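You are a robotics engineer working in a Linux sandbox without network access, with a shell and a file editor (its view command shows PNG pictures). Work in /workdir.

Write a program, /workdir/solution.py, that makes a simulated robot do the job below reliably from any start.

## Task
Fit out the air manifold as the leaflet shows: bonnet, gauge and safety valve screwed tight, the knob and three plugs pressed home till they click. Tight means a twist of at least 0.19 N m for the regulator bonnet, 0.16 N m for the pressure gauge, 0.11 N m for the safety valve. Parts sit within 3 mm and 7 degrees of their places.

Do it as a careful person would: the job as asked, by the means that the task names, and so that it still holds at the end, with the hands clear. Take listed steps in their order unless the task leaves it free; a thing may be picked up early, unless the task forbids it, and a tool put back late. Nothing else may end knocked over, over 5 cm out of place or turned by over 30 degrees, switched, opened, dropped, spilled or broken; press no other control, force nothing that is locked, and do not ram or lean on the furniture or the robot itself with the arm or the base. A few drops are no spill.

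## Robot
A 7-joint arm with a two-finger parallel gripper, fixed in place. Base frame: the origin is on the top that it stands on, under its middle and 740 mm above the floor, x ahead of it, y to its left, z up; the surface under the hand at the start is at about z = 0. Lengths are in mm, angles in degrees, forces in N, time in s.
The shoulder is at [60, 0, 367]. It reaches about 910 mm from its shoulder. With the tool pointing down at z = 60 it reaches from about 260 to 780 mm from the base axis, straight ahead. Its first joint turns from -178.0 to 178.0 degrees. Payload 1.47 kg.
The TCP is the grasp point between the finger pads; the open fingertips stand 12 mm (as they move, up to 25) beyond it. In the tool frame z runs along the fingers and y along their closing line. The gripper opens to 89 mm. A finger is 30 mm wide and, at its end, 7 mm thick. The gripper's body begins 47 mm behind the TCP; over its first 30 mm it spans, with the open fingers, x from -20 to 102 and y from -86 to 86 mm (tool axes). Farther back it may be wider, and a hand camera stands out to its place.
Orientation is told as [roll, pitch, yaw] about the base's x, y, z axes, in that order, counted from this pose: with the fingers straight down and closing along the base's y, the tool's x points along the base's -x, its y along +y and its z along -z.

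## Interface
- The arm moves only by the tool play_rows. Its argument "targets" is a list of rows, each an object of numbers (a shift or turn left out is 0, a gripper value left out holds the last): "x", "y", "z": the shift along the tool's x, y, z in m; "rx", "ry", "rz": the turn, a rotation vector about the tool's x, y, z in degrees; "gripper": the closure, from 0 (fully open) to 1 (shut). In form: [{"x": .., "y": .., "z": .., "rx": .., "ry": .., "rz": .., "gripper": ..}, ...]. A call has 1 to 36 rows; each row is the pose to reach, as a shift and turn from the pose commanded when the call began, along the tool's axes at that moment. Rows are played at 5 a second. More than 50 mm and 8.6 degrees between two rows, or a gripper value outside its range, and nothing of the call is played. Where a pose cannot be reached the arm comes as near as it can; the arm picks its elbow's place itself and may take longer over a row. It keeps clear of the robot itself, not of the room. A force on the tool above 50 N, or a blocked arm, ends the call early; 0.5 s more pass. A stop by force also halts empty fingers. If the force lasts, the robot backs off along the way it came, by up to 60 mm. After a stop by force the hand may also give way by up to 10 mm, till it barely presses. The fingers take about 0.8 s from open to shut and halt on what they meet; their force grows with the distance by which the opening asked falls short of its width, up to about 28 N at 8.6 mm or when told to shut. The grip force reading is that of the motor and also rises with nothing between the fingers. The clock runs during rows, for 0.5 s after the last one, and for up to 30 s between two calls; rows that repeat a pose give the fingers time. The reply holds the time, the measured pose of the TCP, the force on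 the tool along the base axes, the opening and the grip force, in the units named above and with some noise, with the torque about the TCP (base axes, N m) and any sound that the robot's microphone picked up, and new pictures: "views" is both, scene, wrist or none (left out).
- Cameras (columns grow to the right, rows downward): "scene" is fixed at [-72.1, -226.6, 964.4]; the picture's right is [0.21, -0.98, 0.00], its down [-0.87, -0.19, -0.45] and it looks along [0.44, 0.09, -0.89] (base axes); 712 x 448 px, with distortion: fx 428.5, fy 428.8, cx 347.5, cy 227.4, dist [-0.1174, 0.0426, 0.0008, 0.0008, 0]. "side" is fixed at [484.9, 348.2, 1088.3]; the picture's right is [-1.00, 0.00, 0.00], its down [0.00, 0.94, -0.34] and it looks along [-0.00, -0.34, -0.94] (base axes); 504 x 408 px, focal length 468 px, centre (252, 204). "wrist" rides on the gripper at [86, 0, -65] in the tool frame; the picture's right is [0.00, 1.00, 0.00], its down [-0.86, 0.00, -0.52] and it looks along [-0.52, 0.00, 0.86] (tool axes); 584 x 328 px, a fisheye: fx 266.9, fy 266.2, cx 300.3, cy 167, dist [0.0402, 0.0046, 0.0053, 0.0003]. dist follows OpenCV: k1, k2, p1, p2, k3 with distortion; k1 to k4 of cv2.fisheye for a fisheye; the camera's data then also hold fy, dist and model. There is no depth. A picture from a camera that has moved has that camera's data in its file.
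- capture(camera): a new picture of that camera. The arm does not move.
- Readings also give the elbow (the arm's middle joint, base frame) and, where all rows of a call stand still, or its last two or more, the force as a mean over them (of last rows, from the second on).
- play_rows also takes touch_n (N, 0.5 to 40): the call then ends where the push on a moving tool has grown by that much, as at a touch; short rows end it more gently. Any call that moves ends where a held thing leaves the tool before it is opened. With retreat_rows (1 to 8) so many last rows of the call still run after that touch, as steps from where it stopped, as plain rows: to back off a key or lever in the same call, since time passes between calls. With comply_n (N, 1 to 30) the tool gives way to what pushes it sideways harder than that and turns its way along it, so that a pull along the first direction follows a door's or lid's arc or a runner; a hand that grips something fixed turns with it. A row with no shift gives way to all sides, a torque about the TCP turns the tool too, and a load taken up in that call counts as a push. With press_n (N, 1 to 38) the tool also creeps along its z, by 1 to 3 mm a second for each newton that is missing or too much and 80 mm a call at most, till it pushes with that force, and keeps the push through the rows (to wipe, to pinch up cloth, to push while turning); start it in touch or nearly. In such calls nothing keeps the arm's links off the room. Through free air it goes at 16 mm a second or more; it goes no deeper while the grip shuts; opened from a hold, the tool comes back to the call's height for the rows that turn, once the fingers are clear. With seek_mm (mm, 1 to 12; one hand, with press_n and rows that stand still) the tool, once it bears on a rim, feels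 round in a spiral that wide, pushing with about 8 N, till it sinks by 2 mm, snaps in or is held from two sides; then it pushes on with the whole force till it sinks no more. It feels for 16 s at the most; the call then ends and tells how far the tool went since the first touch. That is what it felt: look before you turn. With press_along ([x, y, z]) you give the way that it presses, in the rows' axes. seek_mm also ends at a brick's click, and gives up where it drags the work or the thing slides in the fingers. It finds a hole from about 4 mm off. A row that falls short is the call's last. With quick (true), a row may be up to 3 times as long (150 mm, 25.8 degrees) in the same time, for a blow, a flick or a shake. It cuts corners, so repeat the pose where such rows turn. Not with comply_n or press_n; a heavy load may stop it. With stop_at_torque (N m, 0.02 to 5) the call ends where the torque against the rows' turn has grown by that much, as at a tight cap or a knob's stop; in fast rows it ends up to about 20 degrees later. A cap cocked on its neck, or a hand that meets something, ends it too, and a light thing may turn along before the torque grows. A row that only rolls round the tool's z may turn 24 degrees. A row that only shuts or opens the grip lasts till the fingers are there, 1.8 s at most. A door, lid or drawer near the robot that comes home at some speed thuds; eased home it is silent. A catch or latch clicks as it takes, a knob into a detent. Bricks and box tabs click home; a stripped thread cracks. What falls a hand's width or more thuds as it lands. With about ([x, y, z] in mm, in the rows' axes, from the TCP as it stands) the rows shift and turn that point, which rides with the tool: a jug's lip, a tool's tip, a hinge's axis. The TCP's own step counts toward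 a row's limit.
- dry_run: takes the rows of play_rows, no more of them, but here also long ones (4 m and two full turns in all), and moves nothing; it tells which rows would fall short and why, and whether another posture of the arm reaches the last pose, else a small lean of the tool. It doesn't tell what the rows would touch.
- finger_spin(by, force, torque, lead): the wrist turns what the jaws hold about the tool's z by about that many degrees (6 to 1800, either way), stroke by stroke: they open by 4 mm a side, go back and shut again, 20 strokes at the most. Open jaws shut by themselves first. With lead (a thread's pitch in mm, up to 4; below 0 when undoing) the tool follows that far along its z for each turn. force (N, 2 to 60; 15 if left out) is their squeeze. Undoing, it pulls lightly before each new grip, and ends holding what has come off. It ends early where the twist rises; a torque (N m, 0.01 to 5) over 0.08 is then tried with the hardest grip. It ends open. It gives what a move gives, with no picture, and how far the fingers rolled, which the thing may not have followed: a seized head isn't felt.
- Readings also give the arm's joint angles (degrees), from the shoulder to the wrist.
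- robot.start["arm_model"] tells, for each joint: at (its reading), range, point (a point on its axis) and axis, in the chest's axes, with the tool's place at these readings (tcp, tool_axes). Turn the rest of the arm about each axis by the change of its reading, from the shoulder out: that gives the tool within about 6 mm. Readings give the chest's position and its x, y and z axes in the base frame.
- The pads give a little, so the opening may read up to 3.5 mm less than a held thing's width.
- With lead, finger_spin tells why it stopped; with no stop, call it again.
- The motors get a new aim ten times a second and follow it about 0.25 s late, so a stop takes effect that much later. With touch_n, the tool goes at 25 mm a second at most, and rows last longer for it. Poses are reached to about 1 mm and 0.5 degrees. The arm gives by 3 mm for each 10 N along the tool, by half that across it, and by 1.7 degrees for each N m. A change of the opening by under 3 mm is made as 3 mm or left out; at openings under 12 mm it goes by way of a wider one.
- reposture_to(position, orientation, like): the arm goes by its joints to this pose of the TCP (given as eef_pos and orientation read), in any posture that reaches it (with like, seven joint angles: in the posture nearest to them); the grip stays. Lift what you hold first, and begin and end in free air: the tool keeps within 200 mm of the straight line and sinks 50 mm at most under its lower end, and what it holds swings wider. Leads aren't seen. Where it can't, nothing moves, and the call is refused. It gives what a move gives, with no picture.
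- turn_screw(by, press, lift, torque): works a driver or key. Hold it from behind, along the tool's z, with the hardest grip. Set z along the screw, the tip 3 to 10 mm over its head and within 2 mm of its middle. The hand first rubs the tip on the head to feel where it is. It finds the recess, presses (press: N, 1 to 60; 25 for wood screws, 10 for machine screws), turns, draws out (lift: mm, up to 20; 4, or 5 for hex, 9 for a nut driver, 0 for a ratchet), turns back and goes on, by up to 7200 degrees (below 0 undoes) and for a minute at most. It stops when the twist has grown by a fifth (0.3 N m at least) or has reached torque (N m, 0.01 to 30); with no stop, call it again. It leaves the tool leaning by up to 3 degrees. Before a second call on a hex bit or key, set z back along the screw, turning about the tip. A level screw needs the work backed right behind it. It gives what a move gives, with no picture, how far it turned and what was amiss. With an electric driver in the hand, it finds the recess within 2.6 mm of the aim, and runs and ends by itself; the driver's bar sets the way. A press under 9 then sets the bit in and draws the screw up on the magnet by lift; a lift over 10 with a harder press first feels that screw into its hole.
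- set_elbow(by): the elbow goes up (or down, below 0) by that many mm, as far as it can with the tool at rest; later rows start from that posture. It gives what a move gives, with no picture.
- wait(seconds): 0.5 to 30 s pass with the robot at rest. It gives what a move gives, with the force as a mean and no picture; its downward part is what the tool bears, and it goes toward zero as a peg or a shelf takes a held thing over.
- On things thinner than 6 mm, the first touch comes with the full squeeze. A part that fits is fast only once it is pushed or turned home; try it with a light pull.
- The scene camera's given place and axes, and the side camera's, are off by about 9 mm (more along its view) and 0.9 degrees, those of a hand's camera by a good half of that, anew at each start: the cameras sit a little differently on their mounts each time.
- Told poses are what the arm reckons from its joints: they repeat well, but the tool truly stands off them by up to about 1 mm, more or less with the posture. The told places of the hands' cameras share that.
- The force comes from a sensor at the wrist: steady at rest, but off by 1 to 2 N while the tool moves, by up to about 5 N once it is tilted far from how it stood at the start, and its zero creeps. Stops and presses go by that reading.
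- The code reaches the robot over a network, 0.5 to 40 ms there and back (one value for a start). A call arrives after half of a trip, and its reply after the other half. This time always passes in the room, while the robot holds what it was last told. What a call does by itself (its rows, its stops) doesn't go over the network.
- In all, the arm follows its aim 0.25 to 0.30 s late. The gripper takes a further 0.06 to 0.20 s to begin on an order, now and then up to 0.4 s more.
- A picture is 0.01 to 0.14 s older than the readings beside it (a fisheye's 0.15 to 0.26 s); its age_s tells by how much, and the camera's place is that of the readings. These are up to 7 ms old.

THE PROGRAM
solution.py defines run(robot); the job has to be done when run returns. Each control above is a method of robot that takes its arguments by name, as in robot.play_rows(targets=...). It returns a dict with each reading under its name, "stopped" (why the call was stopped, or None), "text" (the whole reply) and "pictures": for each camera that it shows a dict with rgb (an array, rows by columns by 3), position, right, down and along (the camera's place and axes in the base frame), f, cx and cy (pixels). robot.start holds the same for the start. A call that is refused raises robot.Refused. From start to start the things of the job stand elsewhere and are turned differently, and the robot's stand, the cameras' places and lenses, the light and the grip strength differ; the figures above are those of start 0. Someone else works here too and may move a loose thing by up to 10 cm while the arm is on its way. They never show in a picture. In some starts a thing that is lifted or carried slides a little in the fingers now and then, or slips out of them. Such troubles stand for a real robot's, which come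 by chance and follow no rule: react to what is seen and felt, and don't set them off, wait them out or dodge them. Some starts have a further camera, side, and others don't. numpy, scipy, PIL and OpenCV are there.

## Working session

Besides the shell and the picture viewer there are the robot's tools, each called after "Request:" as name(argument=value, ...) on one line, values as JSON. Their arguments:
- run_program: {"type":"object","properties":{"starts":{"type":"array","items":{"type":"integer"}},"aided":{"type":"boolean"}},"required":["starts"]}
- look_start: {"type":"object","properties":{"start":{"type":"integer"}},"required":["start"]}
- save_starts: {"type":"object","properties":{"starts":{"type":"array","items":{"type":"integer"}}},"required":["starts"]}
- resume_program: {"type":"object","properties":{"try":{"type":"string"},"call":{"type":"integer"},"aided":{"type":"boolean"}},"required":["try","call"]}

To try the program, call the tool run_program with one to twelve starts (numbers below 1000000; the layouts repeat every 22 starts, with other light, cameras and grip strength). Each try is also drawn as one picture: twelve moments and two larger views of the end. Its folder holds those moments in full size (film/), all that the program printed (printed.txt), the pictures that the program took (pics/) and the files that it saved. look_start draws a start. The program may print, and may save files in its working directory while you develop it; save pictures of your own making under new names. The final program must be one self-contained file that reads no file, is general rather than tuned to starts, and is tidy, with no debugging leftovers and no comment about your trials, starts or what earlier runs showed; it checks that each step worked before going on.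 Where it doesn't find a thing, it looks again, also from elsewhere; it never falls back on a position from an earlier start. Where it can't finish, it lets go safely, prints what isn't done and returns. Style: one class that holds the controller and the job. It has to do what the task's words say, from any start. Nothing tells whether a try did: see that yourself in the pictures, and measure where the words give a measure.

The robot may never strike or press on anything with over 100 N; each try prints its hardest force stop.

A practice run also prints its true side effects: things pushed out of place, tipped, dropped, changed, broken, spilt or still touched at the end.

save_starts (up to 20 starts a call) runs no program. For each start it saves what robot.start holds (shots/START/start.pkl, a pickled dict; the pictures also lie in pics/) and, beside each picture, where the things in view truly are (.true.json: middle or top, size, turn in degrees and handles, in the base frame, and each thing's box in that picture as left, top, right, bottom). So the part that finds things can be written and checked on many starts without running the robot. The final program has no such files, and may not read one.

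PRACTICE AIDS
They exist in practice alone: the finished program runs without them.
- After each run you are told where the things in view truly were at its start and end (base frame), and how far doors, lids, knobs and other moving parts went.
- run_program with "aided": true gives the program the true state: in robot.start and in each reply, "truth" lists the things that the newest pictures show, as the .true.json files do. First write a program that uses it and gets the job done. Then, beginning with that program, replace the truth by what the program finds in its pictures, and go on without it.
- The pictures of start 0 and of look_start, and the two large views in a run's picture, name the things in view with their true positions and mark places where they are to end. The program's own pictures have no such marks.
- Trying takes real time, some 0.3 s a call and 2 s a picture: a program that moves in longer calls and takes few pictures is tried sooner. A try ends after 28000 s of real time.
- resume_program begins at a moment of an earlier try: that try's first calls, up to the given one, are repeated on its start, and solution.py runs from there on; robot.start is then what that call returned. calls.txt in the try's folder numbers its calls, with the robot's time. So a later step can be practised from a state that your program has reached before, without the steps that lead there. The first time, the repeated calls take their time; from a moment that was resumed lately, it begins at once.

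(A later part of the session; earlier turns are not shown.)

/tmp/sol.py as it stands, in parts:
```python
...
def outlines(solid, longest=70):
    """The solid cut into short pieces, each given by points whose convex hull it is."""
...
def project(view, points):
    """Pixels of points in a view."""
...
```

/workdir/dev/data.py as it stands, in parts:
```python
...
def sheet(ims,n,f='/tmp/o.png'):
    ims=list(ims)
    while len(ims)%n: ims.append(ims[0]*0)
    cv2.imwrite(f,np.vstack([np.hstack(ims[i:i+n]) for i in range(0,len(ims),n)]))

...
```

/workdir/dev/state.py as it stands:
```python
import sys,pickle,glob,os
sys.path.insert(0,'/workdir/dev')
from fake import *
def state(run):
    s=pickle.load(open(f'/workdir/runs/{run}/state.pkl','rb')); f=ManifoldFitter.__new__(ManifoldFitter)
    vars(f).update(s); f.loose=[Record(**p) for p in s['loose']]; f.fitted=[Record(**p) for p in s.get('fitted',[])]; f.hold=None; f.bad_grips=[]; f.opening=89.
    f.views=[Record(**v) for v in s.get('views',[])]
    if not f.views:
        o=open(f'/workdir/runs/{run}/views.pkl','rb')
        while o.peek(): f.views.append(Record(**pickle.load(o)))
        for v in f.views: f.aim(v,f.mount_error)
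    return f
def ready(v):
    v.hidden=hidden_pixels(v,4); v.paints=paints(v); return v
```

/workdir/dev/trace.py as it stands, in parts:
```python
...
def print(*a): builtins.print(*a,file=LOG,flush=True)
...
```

Request:
run_program(starts=[57,65,66,67,68,69,70,71,72,73,74,75], aided=true)

```text
start 57: the program ran to its end; ended at 1583 s after 1129 calls; force stops 0; side effects: none; picture: runs/033_start57/film.png
truly, at the start (base frame, mm): valve poppet middle [706.0, -275.0, 18.0], turned -26.0 degrees; nylon piston middle [587.0, -149.0, 13.0], turned -2.0 degrees; coil spring middle [661.0, -214.0, 14.0], turned 92.0 degrees; spring seat middle [419.0, -120.0, 9.0], turned 0.0 degrees; regulator bonnet middle [811.0, -332.0, 21.0], turned -111.0 degrees; regulator knob middle [13.0, -208.0, 10.0], turned -146.0 degrees; pressure gauge middle [323.0, -111.0, 21.0], turned 32.0 degrees; safety valve middle [368.0, -288.0, 11.0], turned 103.0 degrees; blanking plug middle [164.0, -220.0, 9.0], turned -147.0 degrees; blanking plug middle [422.0, -388.0, 9.0], turned -131.0 degrees; blanking plug middle [214.0, -104.0, 9.0], turned -170.0 degrees; drilled block middle [550.0, -330.0, 9.0], turned 180.0 degrees
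truly, at the end (base frame, mm): valve poppet middle [525.0, -210.0, 40.0], turned -132.0 degrees; nylon piston middle [526.0, -210.0, 59.0], turned 34.0 degrees; coil spring middle [525.0, -210.0, 76.0], turned -148.0 degrees; spring seat middle [526.0, -210.0, 90.0], turned -30.0 degrees; regulator bonnet middle [525.0, -210.0, 76.0], turned -33.0 degrees; regulator knob middle [525.0, -210.0, 115.0], turned -147.0 degrees; pressure gauge middle [455.0, -210.0, 45.0], turned -52.0 degrees; safety valve middle [395.0, -210.0, 50.0], turned -96.0 degrees; blanking plug middle [270.0, -210.0, 65.0], turned 78.0 degrees; blanking plug middle [350.0, -210.0, 65.0], turned -150.0 degrees; blanking plug middle [310.0, -210.0, 65.0], turned 63.0 degrees; plug block middle [270.0, -330.0, 12.0], turned 180.0 degrees; leaflet middle [306.0, -530.0, 133.0], turned 179.0 degrees; drilled block middle [550.0, -330.0, 9.0], turned 180.0 degrees
Done: the manifold is fitted out.
 calls 1127 t 1583.0 cpu 88 MB 333

start 65: the program ran to its end; ended at 1793 s after 1261 calls; force stops 0; side effects: none; picture: runs/033_start65/film.png
truly, at the start (base frame, mm): valve poppet middle [268.0, 255.0, 18.0], turned 56.0 degrees; nylon piston middle [749.0, 343.0, 13.0], turned -155.0 degrees; coil spring middle [591.0, 344.0, 14.0], turned -172.0 degrees; spring seat middle [522.0, 296.0, 9.0], turned -122.0 degrees; regulator bonnet middle [217.0, 287.0, 21.0], turned -147.0 degrees; regulator knob middle [250.0, 197.0, 10.0], turned 12.0 degrees; pressure gauge middle [369.0, 361.0, 21.0], turned 176.0 degrees; safety valve middle [618.0, 246.0, 11.0], turned 102.0 degrees; blanking plug middle [439.0, 192.0, 9.0], turned -172.0 degrees; blanking plug middle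 [303.0, 84.0, 9.0], turned -160.0 degrees; blanking plug middle [405.0, 33.0, 27.0], turned 122.0 degrees; leaflet middle [594.0, -44.0, 133.0], turned -142.0 degrees; plug block middle [341.0, -27.0, 12.0], turned -138.0 degrees; drilled block middle [516.0, 191.0, 9.0], turned -135.0 degrees
truly, at the end (base frame, mm): valve poppet middle [414.0, 258.0, 40.0], turned -19.0 degrees; nylon piston middle [414.0, 257.0, 59.0], turned 160.0 degrees; coil spring middle [414.0, 257.0, 76.0], turned 37.0 degrees; spring seat middle [414.0, 257.0, 90.0], turned -131.0 degrees; regulator bonnet middle [414.0, 258.0, 76.0], turned -41.0 degrees; regulator knob middle [414.0, 258.0, 115.0], turned -18.0 degrees; pressure gauge middle [364.0, 209.0, 45.0], turned 80.0 degrees; safety valve middle [322.0, 166.0, 50.0], turned 121.0 degrees; blanking plug middle [262.0, 106.0, 65.0], turned -154.0 degrees; blanking plug middle [290.0, 134.0, 65.0], turned 143.0 degrees; blanking plug middle [233.0, 78.0, 65.0], turned 140.0 degrees; plug block middle [341.0, -27.0, 12.0], turned -138.0 degrees; drilled block middle [516.0, 191.0, 9.0], turned -135.0 degrees; leaflet middle [594.0, -44.0, 133.0], turned -142.0 degrees
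Done: the manifold is fitted out.
 calls 1261 t 1792.9 cpu 121 MB 333

start 66: the program ran to its end; ended at 1461 s after 1049 calls; force stops 0; side effects: none; picture: runs/033_start66/film.png
truly, at the start (base frame, mm): valve poppet middle [406.0, -177.0, 18.0], turned -11.0 degrees; nylon piston middle [567.0, 6.0, 13.0], turned -9.0 degrees; coil spring middle [568.0, 90.0, 14.0], turned -77.0 degrees; spring seat middle [720.0, -205.0, 9.0], turned -56.0 degrees; regulator bonnet middle [842.0, -142.0, 21.0], turned -124.0 degrees; regulator knob middle [431.0, -48.0, 10.0], turned -147.0 degrees; pressure gauge middle [644.0, -153.0, 21.0], turned -179.0 degrees; safety valve middle [306.0, -55.0, 11.0], turned 162.0 degrees; blanking plug middle [194.0, -32.0, 9.0], turned -152.0 degrees; blanking plug middle [64.0, -251.0, 9.0], turned 57.0 degrees; blanking plug middle [227.0, -300.0, 9.0], turned -51.0 degrees
truly, at the end (base frame, mm): nylon piston middle [525.0, -110.0, 59.0], turned -84.0 degrees; spring seat middle [526.0, -109.0, 90.0], turned -23.0 degrees; regulator bonnet middle [525.0, -110.0, 76.0], turned 124.0 degrees; regulator knob middle [525.0, -110.0, 115.0], turned 154.0 degrees; pressure gauge middle [455.0, -110.0, 45.0], turned 99.0 degrees; safety valve middle [395.0, -110.0, 50.0], turned -66.0 degrees; blanking plug middle [350.0, -110.0, 65.0], turned 60.0 degrees; blanking plug middle [270.0, -110.0, 65.0], turned 175.0 degrees; blanking plug middle [310.0, -110.0, 65.0], turned -85.0 degrees; plug block middle [270.0, -230.0, 12.0], turned 180.0 degrees; drilled block middle [550.0, -230.0, 9.0], turned 180.0 degrees; leaflet middle [368.0, -449.0, 133.0], turned 176.0 degrees
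Done: the manifold is fitted out.
 calls 1049 t 1460.8 cpu 78 MB 337

start 67: the program ran to its end; ended at 1667 s after 1177 calls; force stops 1, the hardest at 50 N; side effects: none; picture: runs/033_start67/film.png
truly, at the start (base frame, mm): valve poppet middle [829.0, 130.0, 18.0], turned -180.0 degrees; nylon piston middle [500.0, 123.0, 13.0], turned 70.0 degrees; coil spring middle [423.0, 245.0, 14.0], turned -149.0 degrees; spring seat middle [463.0, 311.0, 9.0], turned 27.0 degrees; regulator bonnet middle [684.0, 375.0, 21.0], turned -78.0 degrees; regulator knob middle [388.0, 210.0, 10.0], turned -139.0 degrees; pressure gauge middle [539.0, 424.0, 21.0], turned 149.0 degrees; safety valve middle [543.0, 297.0, 11.0], turned 160.0 degrees; blanking plug middle [287.0, 196.0, 9.0], turned -176.0 degrees; blanking plug middle [556.0, 41.0, 9.0], turned 89.0 degrees; blanking plug middle [281.0, -140.0, 9.0], turned -145.0 degrees; drilled block middle [622.0, 155.0, 9.0], turned -135.0 degrees; plug block middle [424.0, -43.0, 12.0], turned -135.0 degrees
truly, at the end (base frame, mm): valve poppet middle [520.0, 223.0, 40.0], turned -79.0 degrees; nylon piston middle [520.0, 223.0, 59.0], turned -32.0 degrees; coil spring middle [520.0, 223.0, 76.0], turned 45.0 degrees; spring seat middle [520.0, 223.0, 90.0], turned 163.0 degrees; regulator bonnet middle [520.0, 223.0, 76.0], turned -128.0 degrees; regulator knob middle [520.0, 223.0, 115.0], turned 60.0 degrees; pressure gauge middle [470.0, 173.0, 45.0], turned -118.0 degrees; safety valve middle [428.0, 131.0, 50.0], turned -142.0 degrees; blanking plug middle [368.0, 71.0, 65.0], turned 177.0 degrees; blanking plug middle [340.0, 42.0, 65.0], turned -105.0 degrees; blanking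 plug middle [396.0, 99.0, 65.0], turned 56.0 degrees; plug block middle [424.0, -43.0, 12.0], turned -135.0 degrees; leaflet middle [602.0, -151.0, 133.0], turned -136.0 degrees; drilled block middle [622.0, 155.0, 9.0], turned -135.0 degrees
Done: the manifold is fitted out.
 calls 1176 t 1667.4 cpu 101 MB 333

start 68: the program ran to its end; ended at 1499 s after 1025 calls; force stops 0; side effects: none; picture: runs/033_start68/film.png
truly, at the start (base frame, mm): valve poppet middle [702.0, -82.0, 18.0], turned 150.0 degrees; nylon piston middle [643.0, 84.0, 13.0], turned -104.0 degrees; coil spring middle [624.0, 20.0, 14.0], turned 165.0 degrees; spring seat middle [688.0, -311.0, 9.0], turned -32.0 degrees; regulator bonnet middle [741.0, 34.0, 21.0], turned 105.0 degrees; regulator knob middle [123.0, -330.0, 10.0], turned 48.0 degrees; pressure gauge middle [619.0, -134.0, 21.0], turned 158.0 degrees; safety valve middle [297.0, -285.0, 11.0], turned 19.0 degrees; blanking plug middle [364.0, -30.0, 9.0], turned -5.0 degrees; blanking plug middle [473.0, -166.0, 9.0], turned 134.0 degrees; blanking plug middle [198.0, -123.0, 9.0], turned 18.0 degrees; leaflet middle [416.0, -447.0, 133.0], turned 180.0 degrees; plug block middle [270.0, -230.0, 12.0], turned 180.0 degrees; drilled block middle [550.0, -230.0, 9.0], turned 180.0 degrees
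truly, at the end (base frame, mm): valve poppet middle [525.0, -110.0, 40.0], turned 45.0 degrees; nylon piston middle [526.0, -110.0, 59.0], turned -24.0 degrees; coil spring middle [526.0, -110.0, 76.0], turned 105.0 degrees; spring seat middle [526.0, -110.0, 90.0], turned -62.0 degrees; regulator bonnet middle [525.0, -110.0, 76.0], turned 79.0 degrees; regulator knob middle [525.0, -110.0, 115.0], turned 63.0 degrees; pressure gauge middle [455.0, -110.0, 45.0], turned 77.0 degrees; safety valve middle [395.0, -110.0, 50.0], turned -54.0 degrees; blanking plug middle [270.0, -110.0, 65.0], turned -117.0 degrees; blanking plug middle [350.0, -110.0, 65.0], turned 105.0 degrees; blanking plug middle [310.0, -110.0, 65.0], turned -41.0 degrees; plug block middle [270.0, -230.0, 12.0], turned 180.0 degrees; drilled block middle [550.0, -230.0, 9.0], turned 180.0 degrees; leaflet middle [416.0, -447.0, 133.0], turned 180.0 degrees
Done: the manifold is fitted out.
 calls 1025 t 1498.7 cpu 80 MB 333

start 69: the program ran to its end; ended at 1257 s after 901 calls; force stops 0; side effects: none; picture: runs/033_start69/film.png
truly, at the start (base frame, mm): valve poppet middle [234.0, -391.0, 18.0], turned 142.0 degrees; nylon piston middle [674.0, -363.0, 13.0], turned 6.0 degrees; coil spring middle [467.0, -151.0, 14.0], turned -72.0 degrees; spring seat middle [327.0, -68.0, 9.0], turned 108.0 degrees; regulator bonnet middle [541.0, 6.0, 21.0], turned 151.0 degrees; regulator knob middle [67.0, -179.0, 10.0], turned -114.0 degrees; pressure gauge middle [659.0, -219.0, 21.0], turned -76.0 degrees; safety valve middle [302.0, -347.0, 11.0], turned 89.0 degrees; blanking plug middle [-4.0, -346.0, 9.0], turned 162.0 degrees; blanking plug middle [270.0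, -117.0, 9.0], turned -131.0 degrees; blanking plug middle [215.0, -277.0, 9.0], turned -107.0 degrees; plug block middle [170.0, -330.0, 12.0], turned 180.0 degrees; leaflet middle [398.0, -548.0, 133.0], turned -177.0 degrees
truly, at the end (base frame, mm): valve poppet middle [425.0, -210.0, 40.0], turned 135.0 degrees; nylon piston middle [425.0, -210.0, 59.0], turned -24.0 degrees; coil spring middle [425.0, -210.0, 76.0], turned -177.0 degrees; spring seat middle [425.0, -211.0, 90.0], turned 34.0 degrees; regulator bonnet middle [425.0, -210.0, 76.0], turned 127.0 degrees; regulator knob middle [425.0, -210.0, 115.0], turned 82.0 degrees; pressure gauge middle [355.0, -210.0, 45.0], turned 127.0 degrees; safety valve middle [302.0, -347.0, 11.0], turned 89.0 degrees; blanking plug middle [-4.0, -346.0, 9.0], turned 162.0 degrees; blanking plug middle [270.0, -117.0, 9.0], turned -131.0 degrees; blanking plug middle [215.0, -277.0, 9.0], turned -107.0 degrees; plug block middle [170.0, -331.0, 12.0], turned 180.0 degrees; drilled block middle [450.0, -330.0, 9.0], turned 180.0 degrees; leaflet middle [398.0, -548.0, 133.0], turned -177.0 degrees
Not done: valve, plug, plug, plug (the fingers met something beside the valve).
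 calls 901 t 1257.2 cpu 94 MB 337

start 70: the program ran to its end; ended at 1314 s after 933 calls; force stops 0; side effects: none; picture: runs/033_start70/film.png
truly, at the start (base frame, mm): valve poppet middle [445.0, 307.0, 18.0], turned 14.0 degrees; nylon piston middle [567.0, 614.0, 13.0], turned 131.0 degrees; coil spring middle [322.0, 374.0, 14.0], turned -167.0 degrees; spring seat middle [510.0, 322.0, 9.0], turned 166.0 degrees; regulator bonnet middle [588.0, 454.0, 21.0], turned -109.0 degrees; regulator knob middle [258.0, 353.0, 10.0], turned 153.0 degrees; pressure gauge middle [675.0, 323.0, 21.0], turned -51.0 degrees; safety valve middle [595.0, 366.0, 17.0], turned 151.0 degrees; blanking plug middle [271.0, 59.0, 9.0], turned -106.0 degrees; blanking plug middle [451.0, 56.0, 9.0], turned -139.0 degrees; blanking plug middle [459.0, 139.0, 9.0], turned 163.0 degrees; plug block middle [424.0, 170.0, 12.0], turned -135.0 degrees; leaflet middle [704.0, 118.0, 133.0], turned -132.0 degrees
truly, at the end (base frame, mm): valve poppet middle [520.0, 434.0, 40.0], turned 44.0 degrees; nylon piston middle [520.0, 435.0, 59.0], turned 69.0 degrees; coil spring middle [520.0, 435.0, 76.0], turned 117.0 degrees; spring seat middle [521.0, 436.0, 90.0], turned -12.0 degrees; regulator bonnet middle [520.0, 435.0, 76.0], turned 85.0 degrees; regulator knob middle [520.0, 435.0, 115.0], turned 122.0 degrees; pressure gauge middle [470.0, 385.0, 45.0], turned -117.0 degrees; safety valve middle [743.0, 573.0, 12.0], turned -173.0 degrees; blanking plug middle [271.0, 59.0, 9.0], turned -106.0 degrees; blanking plug middle [451.0, 56.0, 9.0], turned -139.0 degrees; blanking plug middle [459.0, 139.0, 9.0], turned 163.0 degrees; drilled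 block middle [652.0, 360.0, 9.0], turned -125.0 degrees; leaflet middle [704.0, 118.0, 133.0], turned -132.0 degrees; vacuum flask middle [1089.0, 438.0, 127.0], turned -135.0 degrees; flask cup middle [1089.0, 438.0, 232.0], turned -135.0 degrees
Not done: valve, plug, plug, plug (no grip fits the valve).
 calls 933 t 1314.4 cpu 102 MB 333

start 71: the program ran to its end; ended at 1084 s after 870 calls; force stops 0; side effects: none; picture: runs/033_start71/film.png
truly, at the start (base frame, mm): valve poppet middle [390.0, 64.0, 18.0], turned -46.0 degrees; nylon piston middle [600.0, 340.0, 13.0], turned -164.0 degrees; coil spring middle [690.0, 362.0, 14.0], turned 41.0 degrees; spring seat middle [597.0, 96.0, 9.0], turned -164.0 degrees; regulator bonnet middle [518.0, 261.0, 21.0], turned -120.0 degrees; regulator knob middle [259.0, 205.0, 10.0], turned -72.0 degrees; pressure gauge middle [414.0, 381.0, 21.0], turned 158.0 degrees; safety valve middle [434.0, -29.0, 11.0], turned -71.0 degrees; blanking plug middle [327.0, 229.0, 9.0], turned -4.0 degrees; blanking plug middle [326.0, 6.0, 9.0], turned -161.0 degrees; blanking plug middle [227.0, -192.0, 9.0], turned 57.0 degrees; leaflet middle [667.0, -29.0, 133.0], turned -128.0 degrees; plug block middle [371.0, -40.0, 12.0], turned -134.0 degrees; drilled block middle [578.0, 174.0, 9.0], turned -130.0 degrees
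truly, at the end (base frame, mm): valve poppet middle [449.0, 223.0, 40.0], turned 148.0 degrees; nylon piston middle [450.0, 223.0, 59.0], turned 62.0 degrees; coil spring middle [449.0, 224.0, 76.0], turned -66.0 degrees; spring seat middle [421.0, 80.0, 10.0], turned -170.0 degrees; regulator bonnet middle [263.0, 364.0, 42.0], turned 15.0 degrees; regulator knob middle [259.0, 205.0, 10.0], turned -72.0 degrees; pressure gauge middle [414.0, 381.0, 21.0], turned 158.0 degrees; safety valve middle [434.0, -29.0, 11.0], turned -71.0 degrees; blanking plug middle [327.0, 229.0, 9.0], turned -4.0 degrees; blanking plug middle [326.0, 6.0, 9.0], turned -161.0 degrees; blanking plug middle [227.0, -192.0, 9.0], turned 57.0 degrees; flask cup middle [1018.0, 226.0, 232.0], turned -135.0 degrees; vacuum flask middle [1018.0, 226.0, 127.0], turned -135.0 degrees; drilled block middle [578.0, 174.0, 9.0], turned -130.0 degrees; leaflet middle [667.0, -29.0, 133.0], turned -128.0 degrees
Not done: poppet, piston, spring, seat, bonnet, knob, gauge, valve, plug, plug, plug (the poppet was not found).
 calls 870 t 1083.9 cpu 124 MB 338

start 72: the program ran to its end; ended at 1456 s after 1044 calls; force stops 0; side effects: none; picture: runs/033_start72/film.png
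truly, at the start (base frame, mm): valve poppet middle [127.0, 300.0, 18.0], turned -58.0 degrees; nylon piston middle [190.0, 674.0, 13.0], turned -144.0 degrees; coil spring middle [402.0, 503.0, 14.0], turned -2.0 degrees; spring seat middle [307.0, 395.0, 9.0], turned 11.0 degrees; regulator bonnet middle [48.0, 591.0, 21.0], turned -97.0 degrees; regulator knob middle [168.0, 112.0, 10.0], turned -43.0 degrees; pressure gauge middle [-13.0, 443.0, 21.0], turned 157.0 degrees; safety valve middle [375.0, 654.0, 11.0], turned -79.0 degrees; blanking plug middle [247.0, 173.0, 9.0], turned -122.0 degrees; blanking plug middle [169.0, 339.0, 9.0], turned 73.0 degrees; blanking plug middle [300.0, 60.0, 9.0], turned -26.0 degrees; plug block middle [330.0, 220.0, 12.0], turned -90.0 degrees; drilled block middle [339.0, 543.0, 9.0], turned -92.0 degrees
truly, at the end (base frame, mm): valve poppet middle [210.0, 475.0, 40.0], turned -148.0 degrees; nylon piston middle [210.0, 476.0, 59.0], turned 154.0 degrees; coil spring middle [210.0, 476.0, 76.0], turned -107.0 degrees; spring seat middle [211.0, 476.0, 90.0], turned -19.0 degrees; regulator bonnet middle [210.0, 475.0, 76.0], turned -120.0 degrees; regulator knob middle [210.0, 475.0, 115.0], turned 61.0 degrees; pressure gauge middle [210.0, 405.0, 45.0], turned 86.0 degrees; safety valve middle [210.0, 345.0, 50.0], turned -6.0 degrees; blanking plug middle [210.0, 220.0, 65.0], turned -14.0 degrees; blanking plug middle [210.0, 300.0, 65.0], turned 180.0 degrees; blanking plug middle [210.0, 260.0, 65.0], turned 139.0 degrees; plug block middle [330.0, 220.0, 12.0], turned -90.0 degrees; leaflet middle [535.0, 242.0, 133.0], turned -104.0 degrees; drilled block middle [339.0, 543.0, 9.0], turned -92.0 degrees
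Done: the manifold is fitted out.
 calls 1041 t 1456.3 cpu 74 MB 330

start 73: the program ran to its end; ended at 1734 s after 1255 calls; force stops 0; side effects: none; picture: runs/033_start73/film.png
truly, at the start (base frame, mm): valve poppet middle [408.0, 411.0, 18.0], turned 14.0 degrees; nylon piston middle [202.0, 579.0, 13.0], turned 53.0 degrees; coil spring middle [434.0, 645.0, 14.0], turned -133.0 degrees; spring seat middle [214.0, 634.0, 9.0], turned -43.0 degrees; regulator bonnet middle [20.0, 498.0, 21.0], turned -34.0 degrees; regulator knob middle [79.0, 259.0, 10.0], turned -164.0 degrees; pressure gauge middle [360.0, 702.0, 21.0], turned -41.0 degrees; safety valve middle [168.0, 462.0, 11.0], turned -87.0 degrees; blanking plug middle [290.0, 372.0, 9.0], turned 170.0 degrees; blanking plug middle [291.0, 19.0, 9.0], turned -34.0 degrees; blanking plug middle [370.0, 368.0, 9.0], turned -108.0 degrees
truly, at the end (base frame, mm): valve poppet middle [210.0, 475.0, 40.0], turned 14.0 degrees; nylon piston middle [210.0, 475.0, 59.0], turned -112.0 degrees; coil spring middle [210.0, 476.0, 76.0], turned -128.0 degrees; spring seat middle [210.0, 475.0, 90.0], turned 38.0 degrees; regulator bonnet middle [210.0, 475.0, 76.0], turned -24.0 degrees; regulator knob middle [210.0, 475.0, 115.0], turned -142.0 degrees; pressure gauge middle [210.0, 405.0, 45.0], turned -109.0 degrees; safety valve middle [210.0, 345.0, 50.0], turned -167.0 degrees; blanking plug middle [210.0, 220.0, 65.0], turned -80.0 degrees; blanking plug middle [210.0, 260.0, 65.0], turned -14.0 degrees; blanking plug middle [210.0, 300.0, 65.0], turned -140.0 degrees; plug block middle [330.0, 220.0, 12.0], turned -90.0 degrees; drilled block middle [330.0,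 500.0, 9.0], turned -90.0 degrees; leaflet middle [546.0, 357.0, 133.0], turned -86.0 degrees
Done: the manifold is fitted out.
 calls 1255 t 1733.6 cpu 111 MB 338

start 74: the program ran to its end; ended at 1437 s after 1023 calls; force stops 0; side effects: none; picture: runs/033_start74/film.png
truly, at the start (base frame, mm): valve poppet middle [359.0, 268.0, 18.0], turned -118.0 degrees; nylon piston middle [291.0, 131.0, 13.0], turned -42.0 degrees; coil spring middle [610.0, 299.0, 14.0], turned -124.0 degrees; spring seat middle [568.0, 242.0, 9.0], turned 145.0 degrees; regulator bonnet middle [669.0, 361.0, 21.0], turned -178.0 degrees; regulator knob middle [240.0, 26.0, 10.0], turned -167.0 degrees; pressure gauge middle [487.0, 371.0, 21.0], turned -43.0 degrees; safety valve middle [749.0, 189.0, 11.0], turned 27.0 degrees; blanking plug middle [500.0, 265.0, 9.0], turned -111.0 degrees; blanking plug middle [440.0, 40.0, 9.0], turned 129.0 degrees; blanking plug middle [241.0, -106.0, 9.0], turned -107.0 degrees; drilled block middle [622.0, 155.0, 9.0], turned -135.0 degrees; plug block middle [424.0, -43.0, 12.0], turned -135.0 degrees; leaflet middle [612.0, -94.0, 133.0], turned -135.0 degrees
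truly, at the end (base frame, mm): valve poppet middle [520.0, 223.0, 40.0], turned 167.0 degrees; nylon piston middle [520.0, 222.0, 59.0], turned -102.0 degrees; coil spring middle [520.0, 222.0, 76.0], turned 103.0 degrees; regulator bonnet middle [520.0, 223.0, 76.0], turned -40.0 degrees; regulator knob middle [520.0, 223.0, 115.0], turned -174.0 degrees; pressure gauge middle [470.0, 173.0, 45.0], turned -125.0 degrees; safety valve middle [428.0, 131.0, 50.0], turned -61.0 degrees; blanking plug middle [396.0, 99.0, 65.0], turned -122.0 degrees; blanking plug middle [339.0, 42.0, 65.0], turned 155.0 degrees; blanking plug middle [368.0, 71.0, 65.0], turned -77.0 degrees; plug block middle [424.0, -43.0, 12.0], turned -135.0 degrees; leaflet middle [612.0, -94.0, 133.0], turned -135.0 degrees; drilled block middle [622.0, 155.0, 9.0], turned -135.0 degrees
Done: the manifold is fitted out.
 calls 1023 t 1437.5 cpu 89 MB 333

start 75: the program ran to its end; ended at 626 s after 447 calls; force stops 0; side effects: none; picture: runs/033_start75/film.png
truly, at the start (base frame, mm): valve poppet middle [416.0, 483.0, 18.0], turned 132.0 degrees; nylon piston middle [88.0, 463.0, 13.0], turned -55.0 degrees; coil spring middle [85.0, 397.0, 14.0], turned 76.0 degrees; spring seat middle [34.0, 713.0, 9.0], turned 38.0 degrees; regulator bonnet middle [131.0, 569.0, 21.0], turned -88.0 degrees; regulator knob middle [152.0, 212.0, 10.0], turned 54.0 degrees; pressure gauge middle [119.0, 675.0, 21.0], turned 117.0 degrees; safety valve middle [396.0, 429.0, 11.0], turned -107.0 degrees; blanking plug middle [260.0, 544.0, 9.0], turned -166.0 degrees; blanking plug middle [258.0, 393.0, 9.0], turned 40.0 degrees; blanking plug middle [144.0, 340.0, 9.0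], turned 150.0 degrees; plug block middle [348.0, 316.0, 12.0], turned -92.0 degrees; leaflet middle [554.0, 533.0, 133.0], turned -94.0 degrees; drilled block middle [330.0, 600.0, 9.0], turned -90.0 degrees
truly, at the end (base frame, mm): valve poppet middle [210.0, 575.0, 40.0], turned 42.0 degrees; nylon piston middle [210.0, 576.0, 59.0], turned 74.0 degrees; coil spring middle [211.0, 576.0, 76.0], turned 44.0 degrees; spring seat middle [135.0, 610.0, 9.0], turned -132.0 degrees; regulator bonnet middle [78.0, 565.0, 42.0], turned -150.0 degrees; regulator knob middle [152.0, 212.0, 10.0], turned 54.0 degrees; pressure gauge middle [119.0, 675.0, 21.0], turned 117.0 degrees; safety valve middle [396.0, 429.0, 11.0], turned -107.0 degrees; blanking plug middle [260.0, 544.0, 9.0], turned -166.0 degrees; blanking plug middle [-23.0, 460.0, 9.0], turned -120.0 degrees; blanking plug middle [144.0, 340.0, 9.0], turned 150.0 degrees; drilled block middle [330.0, 600.0, 9.0], turned -90.0 degrees; plug block middle [348.0, 316.0, 12.0], turned -92.0 degrees
Not done: spring, seat, bonnet, knob, gauge, valve, plug, plug, plug (no grip fits the seat).
 calls 445 t 626.1 cpu 71 MB 337
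```

```bash
cd /workdir; for s in 69 70; do echo == $s; grep -n "valve" runs/033_start$s/log.txt | grep -v "bring(\|^.*Trying" | cut -c1-300 | head -16; done
```

```text
== 69
124:TRUE [302.0, -347.0, 11.0] d[-0.  -0.5  0.5] tilt 94 #703-710 t1011 inspect(<valve [ 302.2 -347.2   11.5] ax[  0 100  -7] m0.66>) -> <valve [ 302.  -347.5   11.5] ax[  0 100  -7] m0.88>
125:#710-710 t1011 plan(<valve [ 302.  -347.5   11.5] ax[  0 100  -7] m0.88> [ 294.9 -209.8   -0.1] 100) -> (<grip sl-50 w23.0 c54 tipH20> <at [ 302.  -336.6   30.1] q[-26  38   0 149  58 -47   9] op37.0 c52> <final [ 299.9 -191.2   65.5] q[-11  11   0 156 -75  52 -17] op32.0 c8>)
127:#710 t1022 take(<valve [ 302.  -347.5   11.5] ax[  0 100  -7] m0.88> <grip sl-50 w23.0 c54 tipH20> <at [ 302.  -336.6   30.1] q[-26  38   0 149  58 -47   9] op37.0 c52>) RAISED RuntimeError('the fingers met something beside the valve')
130:TRUE [302.0, -347.0, 11.0] d[-0.  -0.4  0.5] tilt 94 #718-724 t1029 inspect(<valve [ 302.  -347.5   11.5] ax[  0 100  -7] m0.88>) -> <valve [ 302.  -347.4   11.5] ax[  1 100  -7] m0.88>
131:#724-724 t1029 plan(<valve [ 302.  -347.4   11.5] ax[  1 100  -7] m0.88> [ 294.9 -209.8   -0.1] 100) -> (<grip sl-100 w23.0 c5 tipH27> <at [ 302.  -349.2   28.3] q[-56  22   0 134   7  30  28] op37.0 c5> <at [476.2 -18.7  28.3] q[ -2  21   0 135  -6  29 -26] op37.0 c19>)
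133:#724 t1039 take(<valve [ 302.  -347.4   11.5] ax[  1 100  -7] m0.88> <grip sl-100 w23.0 c5 tipH27> <at [ 302.  -349.2   28.3] q[-56  22   0 134   7  30  28] op37.0 c5>) RAISED RuntimeError('the fingers met something beside the valve')
137:TRUE [302.0, -347.0, 11.0] d[-0.2 -0.3  0.5] tilt 94 #751-758 t1068 inspect(<valve [ 302.  -347.4   11.5] ax[  1 100  -7] m0.88>) -> <valve [ 301.8 -347.3   11.5] ax[  0 100  -7] m0.88>
138:#758-758 t1068 plan(<valve [ 301.8 -347.3   11.5] ax[  0 100  -7] m0.88> [ 294.9 -209.8   -0.1] 100) -> (<grip sl100 w23.0 c5 tipH27> <at [ 301.8 -349.    28.3] q[ -56   22    0  134    7   30 -152] op28.0 c51> <at [474.6 -17.8  28.3] q[ -2  19   0 140 -16  22 104] op37.0 c26>)
140:#758 t1085 take(<valve [ 301.8 -347.3   11.5] ax[  0 100  -7] m0.88> <grip sl100 w23.0 c5 tipH27> <at [ 301.8 -349.    28.3] q[ -56   22    0  134    7   30 -152] op28.0 c51>) RAISED RuntimeError('the fingers met something beside the valve')
143:TRUE [302.0, -347.0, 11.0] d[-0.2 -0.5  0.5] tilt 94 #768-774 t1093 inspect(<valve [ 301.8 -347.3   11.5] ax[  0 100  -7] m0.88>) -> <valve [ 301.8 -347.5   11.5] ax[  0 100  -7] m0.89>
144:#774-774 t1093 plan(<valve [ 301.8 -347.5   11.5] ax[  0 100  -7] m0.89> [ 294.9 -209.8   -0.1] 100) -> (<grip sl80 w23.0 c7 tipH25> <at [ 301.8 -342.9   29.8] q[-59  18   0 144 -52   9 -98] op28.0 c74> <at [476.9 -15.6  29.8] q[  2  22   0 132 -21  35 -40] op37.0 c31>)
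146:#774 t1106 take(<valve [ 301.8 -347.5   11.5] ax[  0 100  -7] m0.89> <grip sl80 w23.0 c7 tipH25> <at [ 301.8 -342.9   29.8] q[-59  18   0 144 -52   9 -98] op28.0 c74>) RAISED RuntimeError('the fingers met something beside the valve')
149:TRUE [302.0, -347.0, 11.0] d[ 0.1 -0.4  0.5] tilt 94 #783-792 t1119 inspect(<valve [ 301.8 -347.5   11.5] ax[  0 100  -7] m0.89>) -> <valve [ 302.1 -347.4   11.5] ax[  1 100  -7] m0.88>
150:#792-792 t1119 plan(<valve [ 302.1 -347.4   11.5] ax[  1 100  -7] m0.88> [ 294.9 -209.8   -0.1] 100) -> (<grip sl-50 w23.0 c104 tipH20> <at [ 302.2 -336.6   30.1] q[-25  38   0 149  59 -47   9] op28.0 c82> <final [ 299.9 -191.2   65.5] q[-11  11   0 156 -75  52 -17] op32.0 c8>)
152:#792 t1131 take(<valve [ 302.1 -347.4   11.5] ax[  1 100  -7] m0.88> <grip sl-50 w23.0 c104 tipH20> <at [ 302.2 -336.6   30.1] q[-25  38   0 149  59 -47   9] op28.0 c82>) RAISED RuntimeError('the fingers met something beside the valve')
156:TRUE [302.0, -347.0, 11.0] d[ 0.1 -0.4  0.5] tilt 94 #821-828 t1164 inspect(<valve [ 302.1 -347.4   11.5] ax[  1 100  -7] m0.88>) -> <valve [ 302.1 -347.4   11.5] ax[  0 100  -7] m0.88>
== 70
148:TRUE [595.0, 366.0, 17.0] d[-0.5 -0.1 -1.1] tilt 65 #801-810 t1154 inspect(<valve [591.7 371.6  11.5] ax[ 78 -62  -7] m0.35>) -> <valve [594.5 365.9  15.9] ax[ 58 -67  46] m0.86>
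149:#810-810 t1154 plan(<valve [594.5 365.9  15.9] ax[ 58 -67  46] m0.86> [427.1 343.1  -0.4] 100) -> (<grip sl60 w23.0 c18 tipH22> <at [592.3 362.8  31.8] q[34 45  0 97 11 26 66] op37.0 c7> <final [437.1 333.1  63.8] q[  20   47    0   98   53   78 -148] op32.0 c23>)
157:#823-827 t1179 touch_top(<valve [427.1 343.1  49.6] ax[  0   0 100] m0.00>) -> -6.33
158:#823 t1180 secure(<valve [427.1 343.1  49.6] ax[  0   0 100] m0.00>) RAISED RuntimeError('the valve was not in its place')
161:TRUE [743.0, 573.0, 12.0] d[-1.   1.3 -0.5] tilt 94 #847-854 t1210 inspect(<valve [742.1 574.1  11.5] ax[ 13 -99  -7] m0.85>) -> <valve [742.  574.3  11.5] ax[ 11 -99  -7] m0.86>
162:#854 t1210 plan(<valve [742.  574.3  11.5] ax[ 11 -99  -7] m0.86> [427.1 343.1  -0.4] 100) RAISED RuntimeError('no grip fits the valve')
165:TRUE [743.0, 573.0, 12.0] d[-0.9  1.2 -0.5] tilt 94 #854-860 t1219 inspect(<valve [742.  574.3  11.5] ax[ 11 -99  -7] m0.86>) -> <valve [742.1 574.2  11.5] ax[ 11 -99  -7] m0.86>
166:#860 t1219 plan(<valve [742.1 574.2  11.5] ax[ 11 -99  -7] m0.86> [427.1 343.1  -0.4] 100) RAISED RuntimeError('no grip fits the valve')
169:TRUE [743.0, 573.0, 12.0] d[-0.7  1.3 -0.5] tilt 94 #860-866 t1228 inspect(<valve [742.1 574.2  11.5] ax[ 11 -99  -7] m0.86>) -> <valve [742.3 574.3  11.5] ax[ 11 -99  -7] m0.87>
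170:#866 t1228 plan(<valve [742.3 574.3  11.5] ax[ 11 -99  -7] m0.87> [427.1 343.1  -0.4] 100) RAISED RuntimeError('no grip fits the valve')
174:TRUE [743.0, 573.0, 12.0] d[-0.8  1.1 -0.5] tilt 94 #886-893 t1262 inspect(<valve [742.3 574.3  11.5] ax[ 11 -99  -7] m0.87>) -> <valve [742.2 574.1  11.5] ax[ 11 -99  -7] m0.86>
175:#893 t1262 plan(<valve [742.2 574.1  11.5] ax[ 11 -99  -7] m0.86> [427.1 343.1  -0.4] 100) RAISED RuntimeError('no grip fits the valve')
178:TRUE [743.0, 573.0, 12.0] d[-0.8  1.3 -0.5] tilt 94 #893-899 t1270 inspect(<valve [742.2 574.1  11.5] ax[ 11 -99  -7] m0.86>) -> <valve [742.2 574.3  11.5] ax[ 12 -99  -7] m0.86>
179:#899 t1270 plan(<valve [742.2 574.3  11.5] ax[ 12 -99  -7] m0.86> [427.1 343.1  -0.4] 100) RAISED RuntimeError('no grip fits the valve')
182:TRUE [743.0, 573.0, 12.0] d[-0.7  1.2 -0.5] tilt 94 #899-905 t1279 inspect(<valve [742.2 574.3  11.5] ax[ 12 -99  -7] m0.86>) -> <valve [742.3 574.2  11.5] ax[ 11 -99  -7] m0.87>
183:#905 t1279 plan(<valve [742.3 574.2  11.5] ax[ 11 -99  -7] m0.87> [427.1 343.1  -0.4] 100) RAISED RuntimeError('no grip fits the valve')
```

```bash
cd /workdir; for s in 71; do echo == $s; grep -v "last_look ->\|bring(.*None\|take -> None\|secure.*None" runs/033_start$s/log.txt | sed -n '12,75p' | cut -c1-230; done
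```

```text
== 71
#90-90 t124 hemmed_in(<plug [326.5   5.5   9. ] ax[95 31  0] m0.87> [324.7   7.2   9. ] 10) -> False
TRUE [390.0, 64.0, 18.0] d[1.1 0.5 0. ] tilt 0 #90-96 t133 inspect(<poppet [390.8  63.6  18. ] ax[  0   0 100] m0.70>) -> <poppet [391.1  64.5  18. ] ax[  0   0 100] m0.66>
#96-96 t133 plan(<poppet [391.1  64.5  18. ] ax[  0   0 100] m0.66> [449.5 222.7  -0.3] 100) -> (<grip sl0 w12 c24 tipH28> <at [391.1  64.5  52.9] q[  11    4    0  156    0   20 -154] op26 c21> <final [449.5 222.7  74.6] q[ 30  1
    SLID w 0.0 TRUE [391.0, 64.0, 18.0] d[ 0.1  0.3 59.7] tilt 0 expect tilt 0 tool [-0.2 -0.1 59.7]
   #109 reposture_to the held thing left the tool; the commanded pose is now the measured one [] [0.0, 0.1, -0.1]
#108 t148 put_in(<final [449.5 222.7  74.6] q[ 30  17   0 133   0  29 -75] op26 c10>) RAISED RuntimeError('the held thing left the tool; the commanded pose is now the measured one')
#90 t148 bring(poppet 0) RAISED RuntimeError('the held thing left the tool; the commanded pose is now the measured one')
Trying again: the held thing left the tool; the commanded pose is now the measured one.
#109-113 t156 touch_top(<poppet [449.5 222.7  39.7] ax[  0   0 100] m0.00>) -> -6.11
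#109 t158 secure(<poppet [449.5 222.7  39.7] ax[  0   0 100] m0.00>) RAISED RuntimeError('the poppet was not in its place')
Trying again: the poppet was not in its place.
#114-133 t176 survey() -> None
TRUE [391.0, 64.0, 18.0] d[-0.1  0.3  0. ] tilt 0 #133-140 t187 inspect(<poppet [389.9  63.9  18. ] ax[  0   0 100] m0.59>) -> <poppet [390.9  64.3  18. ] ax[  0   0 100] m0.66>
#140-140 t187 plan(<poppet [390.9  64.3  18. ] ax[  0   0 100] m0.66> [449.5 222.7  -0.3] 100) -> (<grip sl0 w12 c24 tipH28> <at [390.9  64.3  52.9] q[ 11   4   0 156   0  20 -79] op26 c24> <final [449.5 222.7  74.6] q[ 30  17   0
p0.3 #152-162 t220 put_in -> None
#162-167 t227 touch_top(<poppet [449.5 222.7  39.7] ax[  0   0 100] m0.00>) -> 0.59
TRUE [600.0, 340.0, 13.0] d[ 0.3 -0.   0. ] tilt 0 #168-174 t236 inspect(<piston [600.3 340.   13. ] ax[  0   0 100] m1.00>) -> <piston [600.3 340.   13. ] ax[  0   0 100] m0.76>
#174-174 t236 plan(<piston [600.3 340.   13. ] ax[  0   0 100] m0.76> [449.5 222.7  -0.3] 100) -> (<grip sl0 w28 c5 tipH5> <at [600.3 340.   29.7] q[ 32  50   0  83   0  47 -28] op42 c9> <final [449.5 222.7  75.4] q[ 30  17   0 13
p0.3 #185-194 t266 put_in -> None
#194-199 t274 touch_top(<piston [449.5 222.7  58.7] ax[  0   0 100] m0.00>) -> 0.59
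TRUE [690.0, 362.0, 14.0] d[ 0.4 -0.3  0. ] tilt 0 #200-207 t284 inspect(<spring [690.4 361.7  14. ] ax[  0   0 100] m0.86>) -> <spring [690.4 361.7  14. ] ax[  0   0 100] m0.88>
#207-207 t284 plan(<spring [690.4 361.7  14. ] ax[  0   0 100] m0.88> [449.5 222.7  -0.3] 100) -> (<grip sl10 w20 c5 tipH8> <at [687.9 364.2  32.2] q[ 33  73   0  41 -11  64  82] op34 c5> <at [350.5 311.1  32.2] q[ 49  22   0 131 
SABOTAGE spring [535.1 384.1  95.6]
#218 t305 put_down(<at [350.5 311.1  32.2] q[ 49  22   0 131 -11  35 149] op34 c45>) RAISED RuntimeError('sabotage')
#200 t305 bring(spring 0) RAISED RuntimeError('sabotage')
Trying again: sabotage.
#222-227 t312 touch_top(<piston [449.5 222.7  58.7] ax[  0   0 100] m0.00>) -> 0.59
TRUE [536.0, 385.0, 14.0] d[1.  0.7 0. ] tilt 0 #231-237 t323 inspect(<spring [536.6 391.7  10. ] ax[   7 -100    0] m0.84>) -> <spring [537.  385.7  14. ] ax[  0   0 100] m0.89>
#237-237 t323 plan(<spring [537.  385.7  14. ] ax[  0   0 100] m0.89> [449.5 222.7  -0.3] 100) -> (<grip sl0 w20 c1 tipH7> <at [537.  385.7  32. ] q[ 39  46   0  91   0  43 -96] op34 c9> <final [449.5 222.7  93.6] q[ 30  14   0 13
p-0.3 #248-256 t351 put_in -> None
#256-261 t358 touch_top(<spring [449.5 222.7  75.7] ax[  0   0 100] m0.00>) -> 0.29
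TRUE [597.0, 96.0, 9.0] d[ 0.3 -0.1  0. ] tilt 180 #262-268 t367 inspect(<seat [591.7  97.9   9. ] ax[  0   0 100] m0.80>) -> <seat [597.3  95.9   9. ] ax[   0    0 -100] m0.88>
#268-268 t367 plan(<seat [597.3  95.9   9. ] ax[   0    0 -100] m0.88> [449.5 222.7  -0.3] 100) -> (<grip sl-120 w12.6 c25 tipH-4> <at [590.3 108.   34.4] q[ 31  45   0 107 -74  64 148] op26.6 c16> <at [363.2 329.5  30.4] q[ 50  4
   #284 play_rows None ['heard: thud'] [0.3, 0.0, -0.4]
SABOTAGE seat [500.5 196.9 201.6]
#281 t394 put_down(<at [363.2 329.5  30.4] q[ 50  40   0 101  -5  69  -7] op26.6 c75>) RAISED RuntimeError('sabotage')
#262 t394 bring(seat 0) RAISED RuntimeError('sabotage')
Trying again: sabotage.
#286-291 t401 touch_top(<spring [449.5 222.7  75.7] ax[  0   0 100] m0.00>) -> 0.59
TRUE [592.0, 280.0, 9.0] d[-0.3 -0.3  0. ] tilt 180 #295-302 t415 inspect(<seat [591.2 274.7   9. ] ax[  0   0 100] m0.83>) -> <seat [591.7 279.7   9. ] ax[   0    0 -100] m0.90>
#302-302 t415 plan(<seat [591.7 279.7   9. ] ax[   0    0 -100] m0.90> [449.5 222.7  -0.3] 100) -> (<grip sl-120 w12.6 c25 tipH-4> <at [584.7 291.9  34.4] q[ 48  62   0  74 -57  80 138] op26.6 c4> <at [575.4 356.2  30.4] q[26 51  
#313-322 t447 put_down -> None
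TRUE [568.0, 371.0, 10.0] d[-3.6  0.7  2. ] tilt 56 #322-328 t454 inspect(<seat [562.6 378.2  16.3] ax[-50  87   0] m1.00>) -> <seat [564.4 371.7  12. ] ax[95 30  0] m0.65>
#328-328 t454 plan(<seat [564.4 371.7  12. ] ax[95 30  0] m0.65> [449.5 222.7  -0.3] 200) -> (<grip sl90 w24 c6 tipH11> <at [566.3 372.4  26.9] q[36 49  0 86  0 45 19] op38 c9> <at [562.6 376.2  26.9] q[ 37  49   0  86   0  45 127
    SLID w 24.0 TRUE [568.0, 371.0, 70.0] d[-3.2  1.1  1.8] tilt 56 expect tilt 90 tool [2.7 2.  1.8]
    SLID w 24.0 TRUE [560.0, 375.0, 70.0] d[2.4 3.8 2.1] tilt 56 expect tilt 90 tool [3.8 2.4 2.1]
#339-347 t484 put_down -> None
TRUE [560.0, 375.0, 10.0] d[-3.8 -0.9  2. ] tilt 56 #347-356 t494 inspect(<seat [562.6 378.2  12. ] ax[   0 -100    0] m1.00>) -> <seat [556.2 374.1  12. ] ax[98 21  0] m0.55>
#356-356 t494 plan(<seat [556.2 374.1  12. ] ax[98 21  0] m0.55> [449.5 222.7  -0.3] 300) -> (<grip sl90 w24 c6 tipH11> <at [558.2 374.6  26.9] q[37 48  0 88  0 44 25] op38 c7> <at [563.6 376.5  26.9] q[37 49  0 86  0 45 97] op38 
   #367 play_rows stopped in row 6: the held thing left the tool; the commanded pose is now the measured one [] [0.0, 0.6, -1.1]
#356 t512 take(<seat [556.2 374.1  12. ] ax[98 21  0] m0.55> <grip sl90 w24 c6 tipH11> <at [558.2 374.6  26.9] q[37 48  0 88  0 44 25] op38 c7>) RAISED RuntimeError('stopped in row 6: the held thing left the tool; the commanded po
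#292 t512 bring(seat 0) RAISED RuntimeError('stopped in row 6: the held thing left the tool; the commanded pose is now the measured one')
Trying again: stopped in row 6: the held thing left the tool; the commanded pose is now the measured one.
#368-373 t520 touch_top(<spring [449.5 222.7  75.7] ax[  0   0 100] m0.00>) -> 0.39
#374-393 t542 survey() -> None
TRUE [565.0, 374.0, 10.0] d[-0.4 -0.6  0.2] tilt 56 #393-400 t553 inspect(<seat [566.5 374.5   9. ] ax[   0    0 -100] m0.54>) -> <seat [564.6 373.4  10.2] ax[ 84 -10  53] m0.67>
#400-400 t553 plan(<seat [564.6 373.4  10.2] ax[ 84 -10  53] m0.67> [449.5 222.7  -0.3] 100) -> (<grip sl-40 w24 c14 tipH12> <at [577.1 372.   32.3] q[  32   64    0   56   12   75 -146] op38 c12> <at [463.7  40.9  31.4] q[-10  25
   #413 reposture_to the held thing left the tool; the commanded pose is now the measured one [] [1.1, -1.8, -0.8]
#412 t573 put_down(<at [463.7  40.9  31.4] q[-10  25   0 133  58  48  30] op38 c56>) RAISED RuntimeError('the held thing left the tool; the commanded pose is now the measured one')
#393 t573 bring(seat 0) RAISED RuntimeError('the held thing left the tool; the commanded pose is now the measured one')
Trying again: the held thing left the tool; the commanded pose is now the measured one.
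#413-418 t581 touch_top(<spring [449.5 222.7  75.7] ax[  0   0 100] m0.00>) -> 0.49
TRUE [546.0, 248.0, 9.0] d[-0.3 -0.3  0. ] tilt 180 #422-428 t593 inspect(<seat [539.  249.8   9. ] ax[  0   0 100] m0.76>) -> <seat [545.7 247.7   9. ] ax[   0    0 -100] m0.90>
#428-428 t593 plan(<seat [545.7 247.7   9. ] ax[   0    0 -100] m0.90> [449.5 222.7  -0.3] 100) -> (<grip sl-120 w12.6 c25 tipH-4> <at [545.7 261.8  34.4] q[ 45  75   0  48 -39 104 143] op26.6 c14> <at [450.9   2.6  30.4] q[ -7  1
```

```bash
cd /workdir; for s in 71; do echo == $s; grep -v "last_look ->\|bring(\|take -> None\|secure.*None\|^Trying" runs/033_start$s/log.txt | sed -n '66,112p' | cut -c1-200; done; grep -n "seat" runs/033_start75/log.txt | grep -v "bring(\|Trying" | head -8 | cut -c1-250;  grep -n "seat" runs/033_start75/log.txt | grep -v "bring(\|Trying" | tail -3 | cut -c1-250
```

```text
== 71
#448 t630 put_down(<at [450.9   2.6  30.4] q[ -7  16   0 145  79  28  39] op26.6 c51>) RAISED RuntimeError('something is in the way on the bench')
#453 t636 put_down(<at [450.9   2.6  30.4] q[ -7  16   0 145  79  28  39] op26.6 c51>) RAISED RuntimeError('something is in the way on the bench')
#458 t641 put_down(<at [450.9   2.6  30.4] q[ -7  16   0 145  79  28  39] op26.6 c51>) RAISED RuntimeError('something is in the way on the bench')
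#462-467 t651 touch_top(<spring [449.5 222.7  75.7] ax[  0   0 100] m0.00>) -> 4.49
#462 t652 secure(<spring [449.5 222.7  75.7] ax[  0   0 100] m0.00>) RAISED RuntimeError('the spring was not in its place')
   #469 reposture_to the held thing left the tool; the commanded pose is now the measured one ['heard: thud'] [0.5, -0.2, -0.4]
#468 t654 put_down(<at [463.7  -0.8  30.4] q[-11  22   0 135  49  41  36] op26.6 c69>) RAISED RuntimeError('the held thing left the tool; the commanded pose is now the measured one')
#469-472 t658 touch_top(<piston [449.5 222.7  58.7] ax[  0   0 100] m0.00>) -> 18.59
#469 t659 secure(<piston [449.5 222.7  58.7] ax[  0   0 100] m0.00>) RAISED RuntimeError('the piston was not in its place')
#473-476 t662 touch_top(<poppet [449.5 222.7  39.7] ax[  0   0 100] m0.00>) -> 32.39
#473 t663 secure(<poppet [449.5 222.7  39.7] ax[  0   0 100] m0.00>) RAISED RuntimeError('the poppet was not in its place')
TRUE [434.0, -29.0, 11.0] d[-0.8  0.2  0.5] tilt 94 #480-487 t675 inspect(<poppet [435.3 -37.    6. ] ax[-76 -64   0] m0.94>) -> <valve [433.2 -28.8  11.5] ax[-70 -71  -7] m0.91>
#599-620 t812 survey() -> None
#790-813 t1022 survey() -> None
Not done: poppet, piston, spring, seat, bonnet, knob, gauge, valve, plug, plug, plug (the poppet was not found).
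63:TRUE [34.0, 713.0, 9.0] d[-1.2 -1.1  0. ] tilt 0 #273-279 t390 inspect(<seat [ 32.6 713.3   9. ] ax[  0   0 100] m0.86>) -> <seat [ 32.8 711.9   9. ] ax[  0   0 100] m0.95>
64:#279-279 t390 plan(<seat [ 32.8 711.9   9. ] ax[  0   0 100] m0.95> [209.3 575.   -0.3] 100) -> (<grip sl0 w24 c6 tipH10> <at [ 32.8 711.9  34.9] q[ 92  70   0  45   0  65 137] op38 c4> <final [209.3 575.  115.6] q[ 75  34   0  97   0  49 120] op3
68:SABOTAGE seat [171.3 628.9 151. ]
72:#294-298 t417 touch_top(<seat [209.3 575.   89.7] ax[  0   0 100] m0.00>) -> -6.52
73:#294 t419 secure(<seat [209.3 575.   89.7] ax[  0   0 100] m0.00>) RAISED RuntimeError('the seat was not in its place')
78:TRUE [135.0, 610.0, 9.0] d[-0.4 -1.   0. ] tilt 180 #324-332 t459 inspect(<seat [133.5 606.7   9. ] ax[  0   0 100] m0.89>) -> <seat [134.6 609.    9. ] ax[   0    0 -100] m0.86>
79:#332 t459 plan(<seat [134.6 609.    9. ] ax[   0    0 -100] m0.86> [209.3 575.   -0.3] 100) RAISED RuntimeError('no grip fits the seat')
84:TRUE [135.0, 610.0, 9.0] d[-0.7 -0.9  0. ] tilt 180 #338-344 t478 inspect(<seat [134.6 609.    9. ] ax[   0    0 -100] m0.86>) -> <seat [134.3 609.1   9. ] ax[   0    0 -100] m0.88>
116:TRUE [135.0, 610.0, 9.0] d[-0.3 -1.2  0. ] tilt 180 #437-444 t622 inspect(<seat [134.4 608.9   9. ] ax[   0    0 -100] m0.88>) -> <seat [134.7 608.8   9. ] ax[   0    0 -100] m0.88>
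117:#444 t622 plan(<seat [134.7 608.8   9. ] ax[   0    0 -100] m0.88> [209.3 575.   -0.3] 100) RAISED RuntimeError('no grip fits the seat')
120:Not done: spring, seat, bonnet, knob, gauge, valve, plug, plug, plug (no grip fits the seat).
```

```bash
cd /workdir; cat > /tmp/a8.py <<'E'
import sys,pickle,time
sys.path.insert(0,'/workdir/dev')
from state import *
f=state('033_start69'); ims=[]
print(f.blocks[0][:6],f.blocks[1][:6])
for v in f.views:
    if 703<v.call<=730:
        im=v.rgb[...,::-1].copy()
        for b in f.blocks:
            for pts in outlines(b,1000): cv2.polylines(im,[cv2.convexHull(np.int32(project(v,pts)))],True,(255,255,0),1)
        ims.append(im)
sheet(ims[:4],2)
E
python3 /tmp/a8.py
```

```text
[ 161.01 -331.51   12.    115.     25.     12.  ] [ 450.89 -330.26    9.    100.     25.      9.  ]
```

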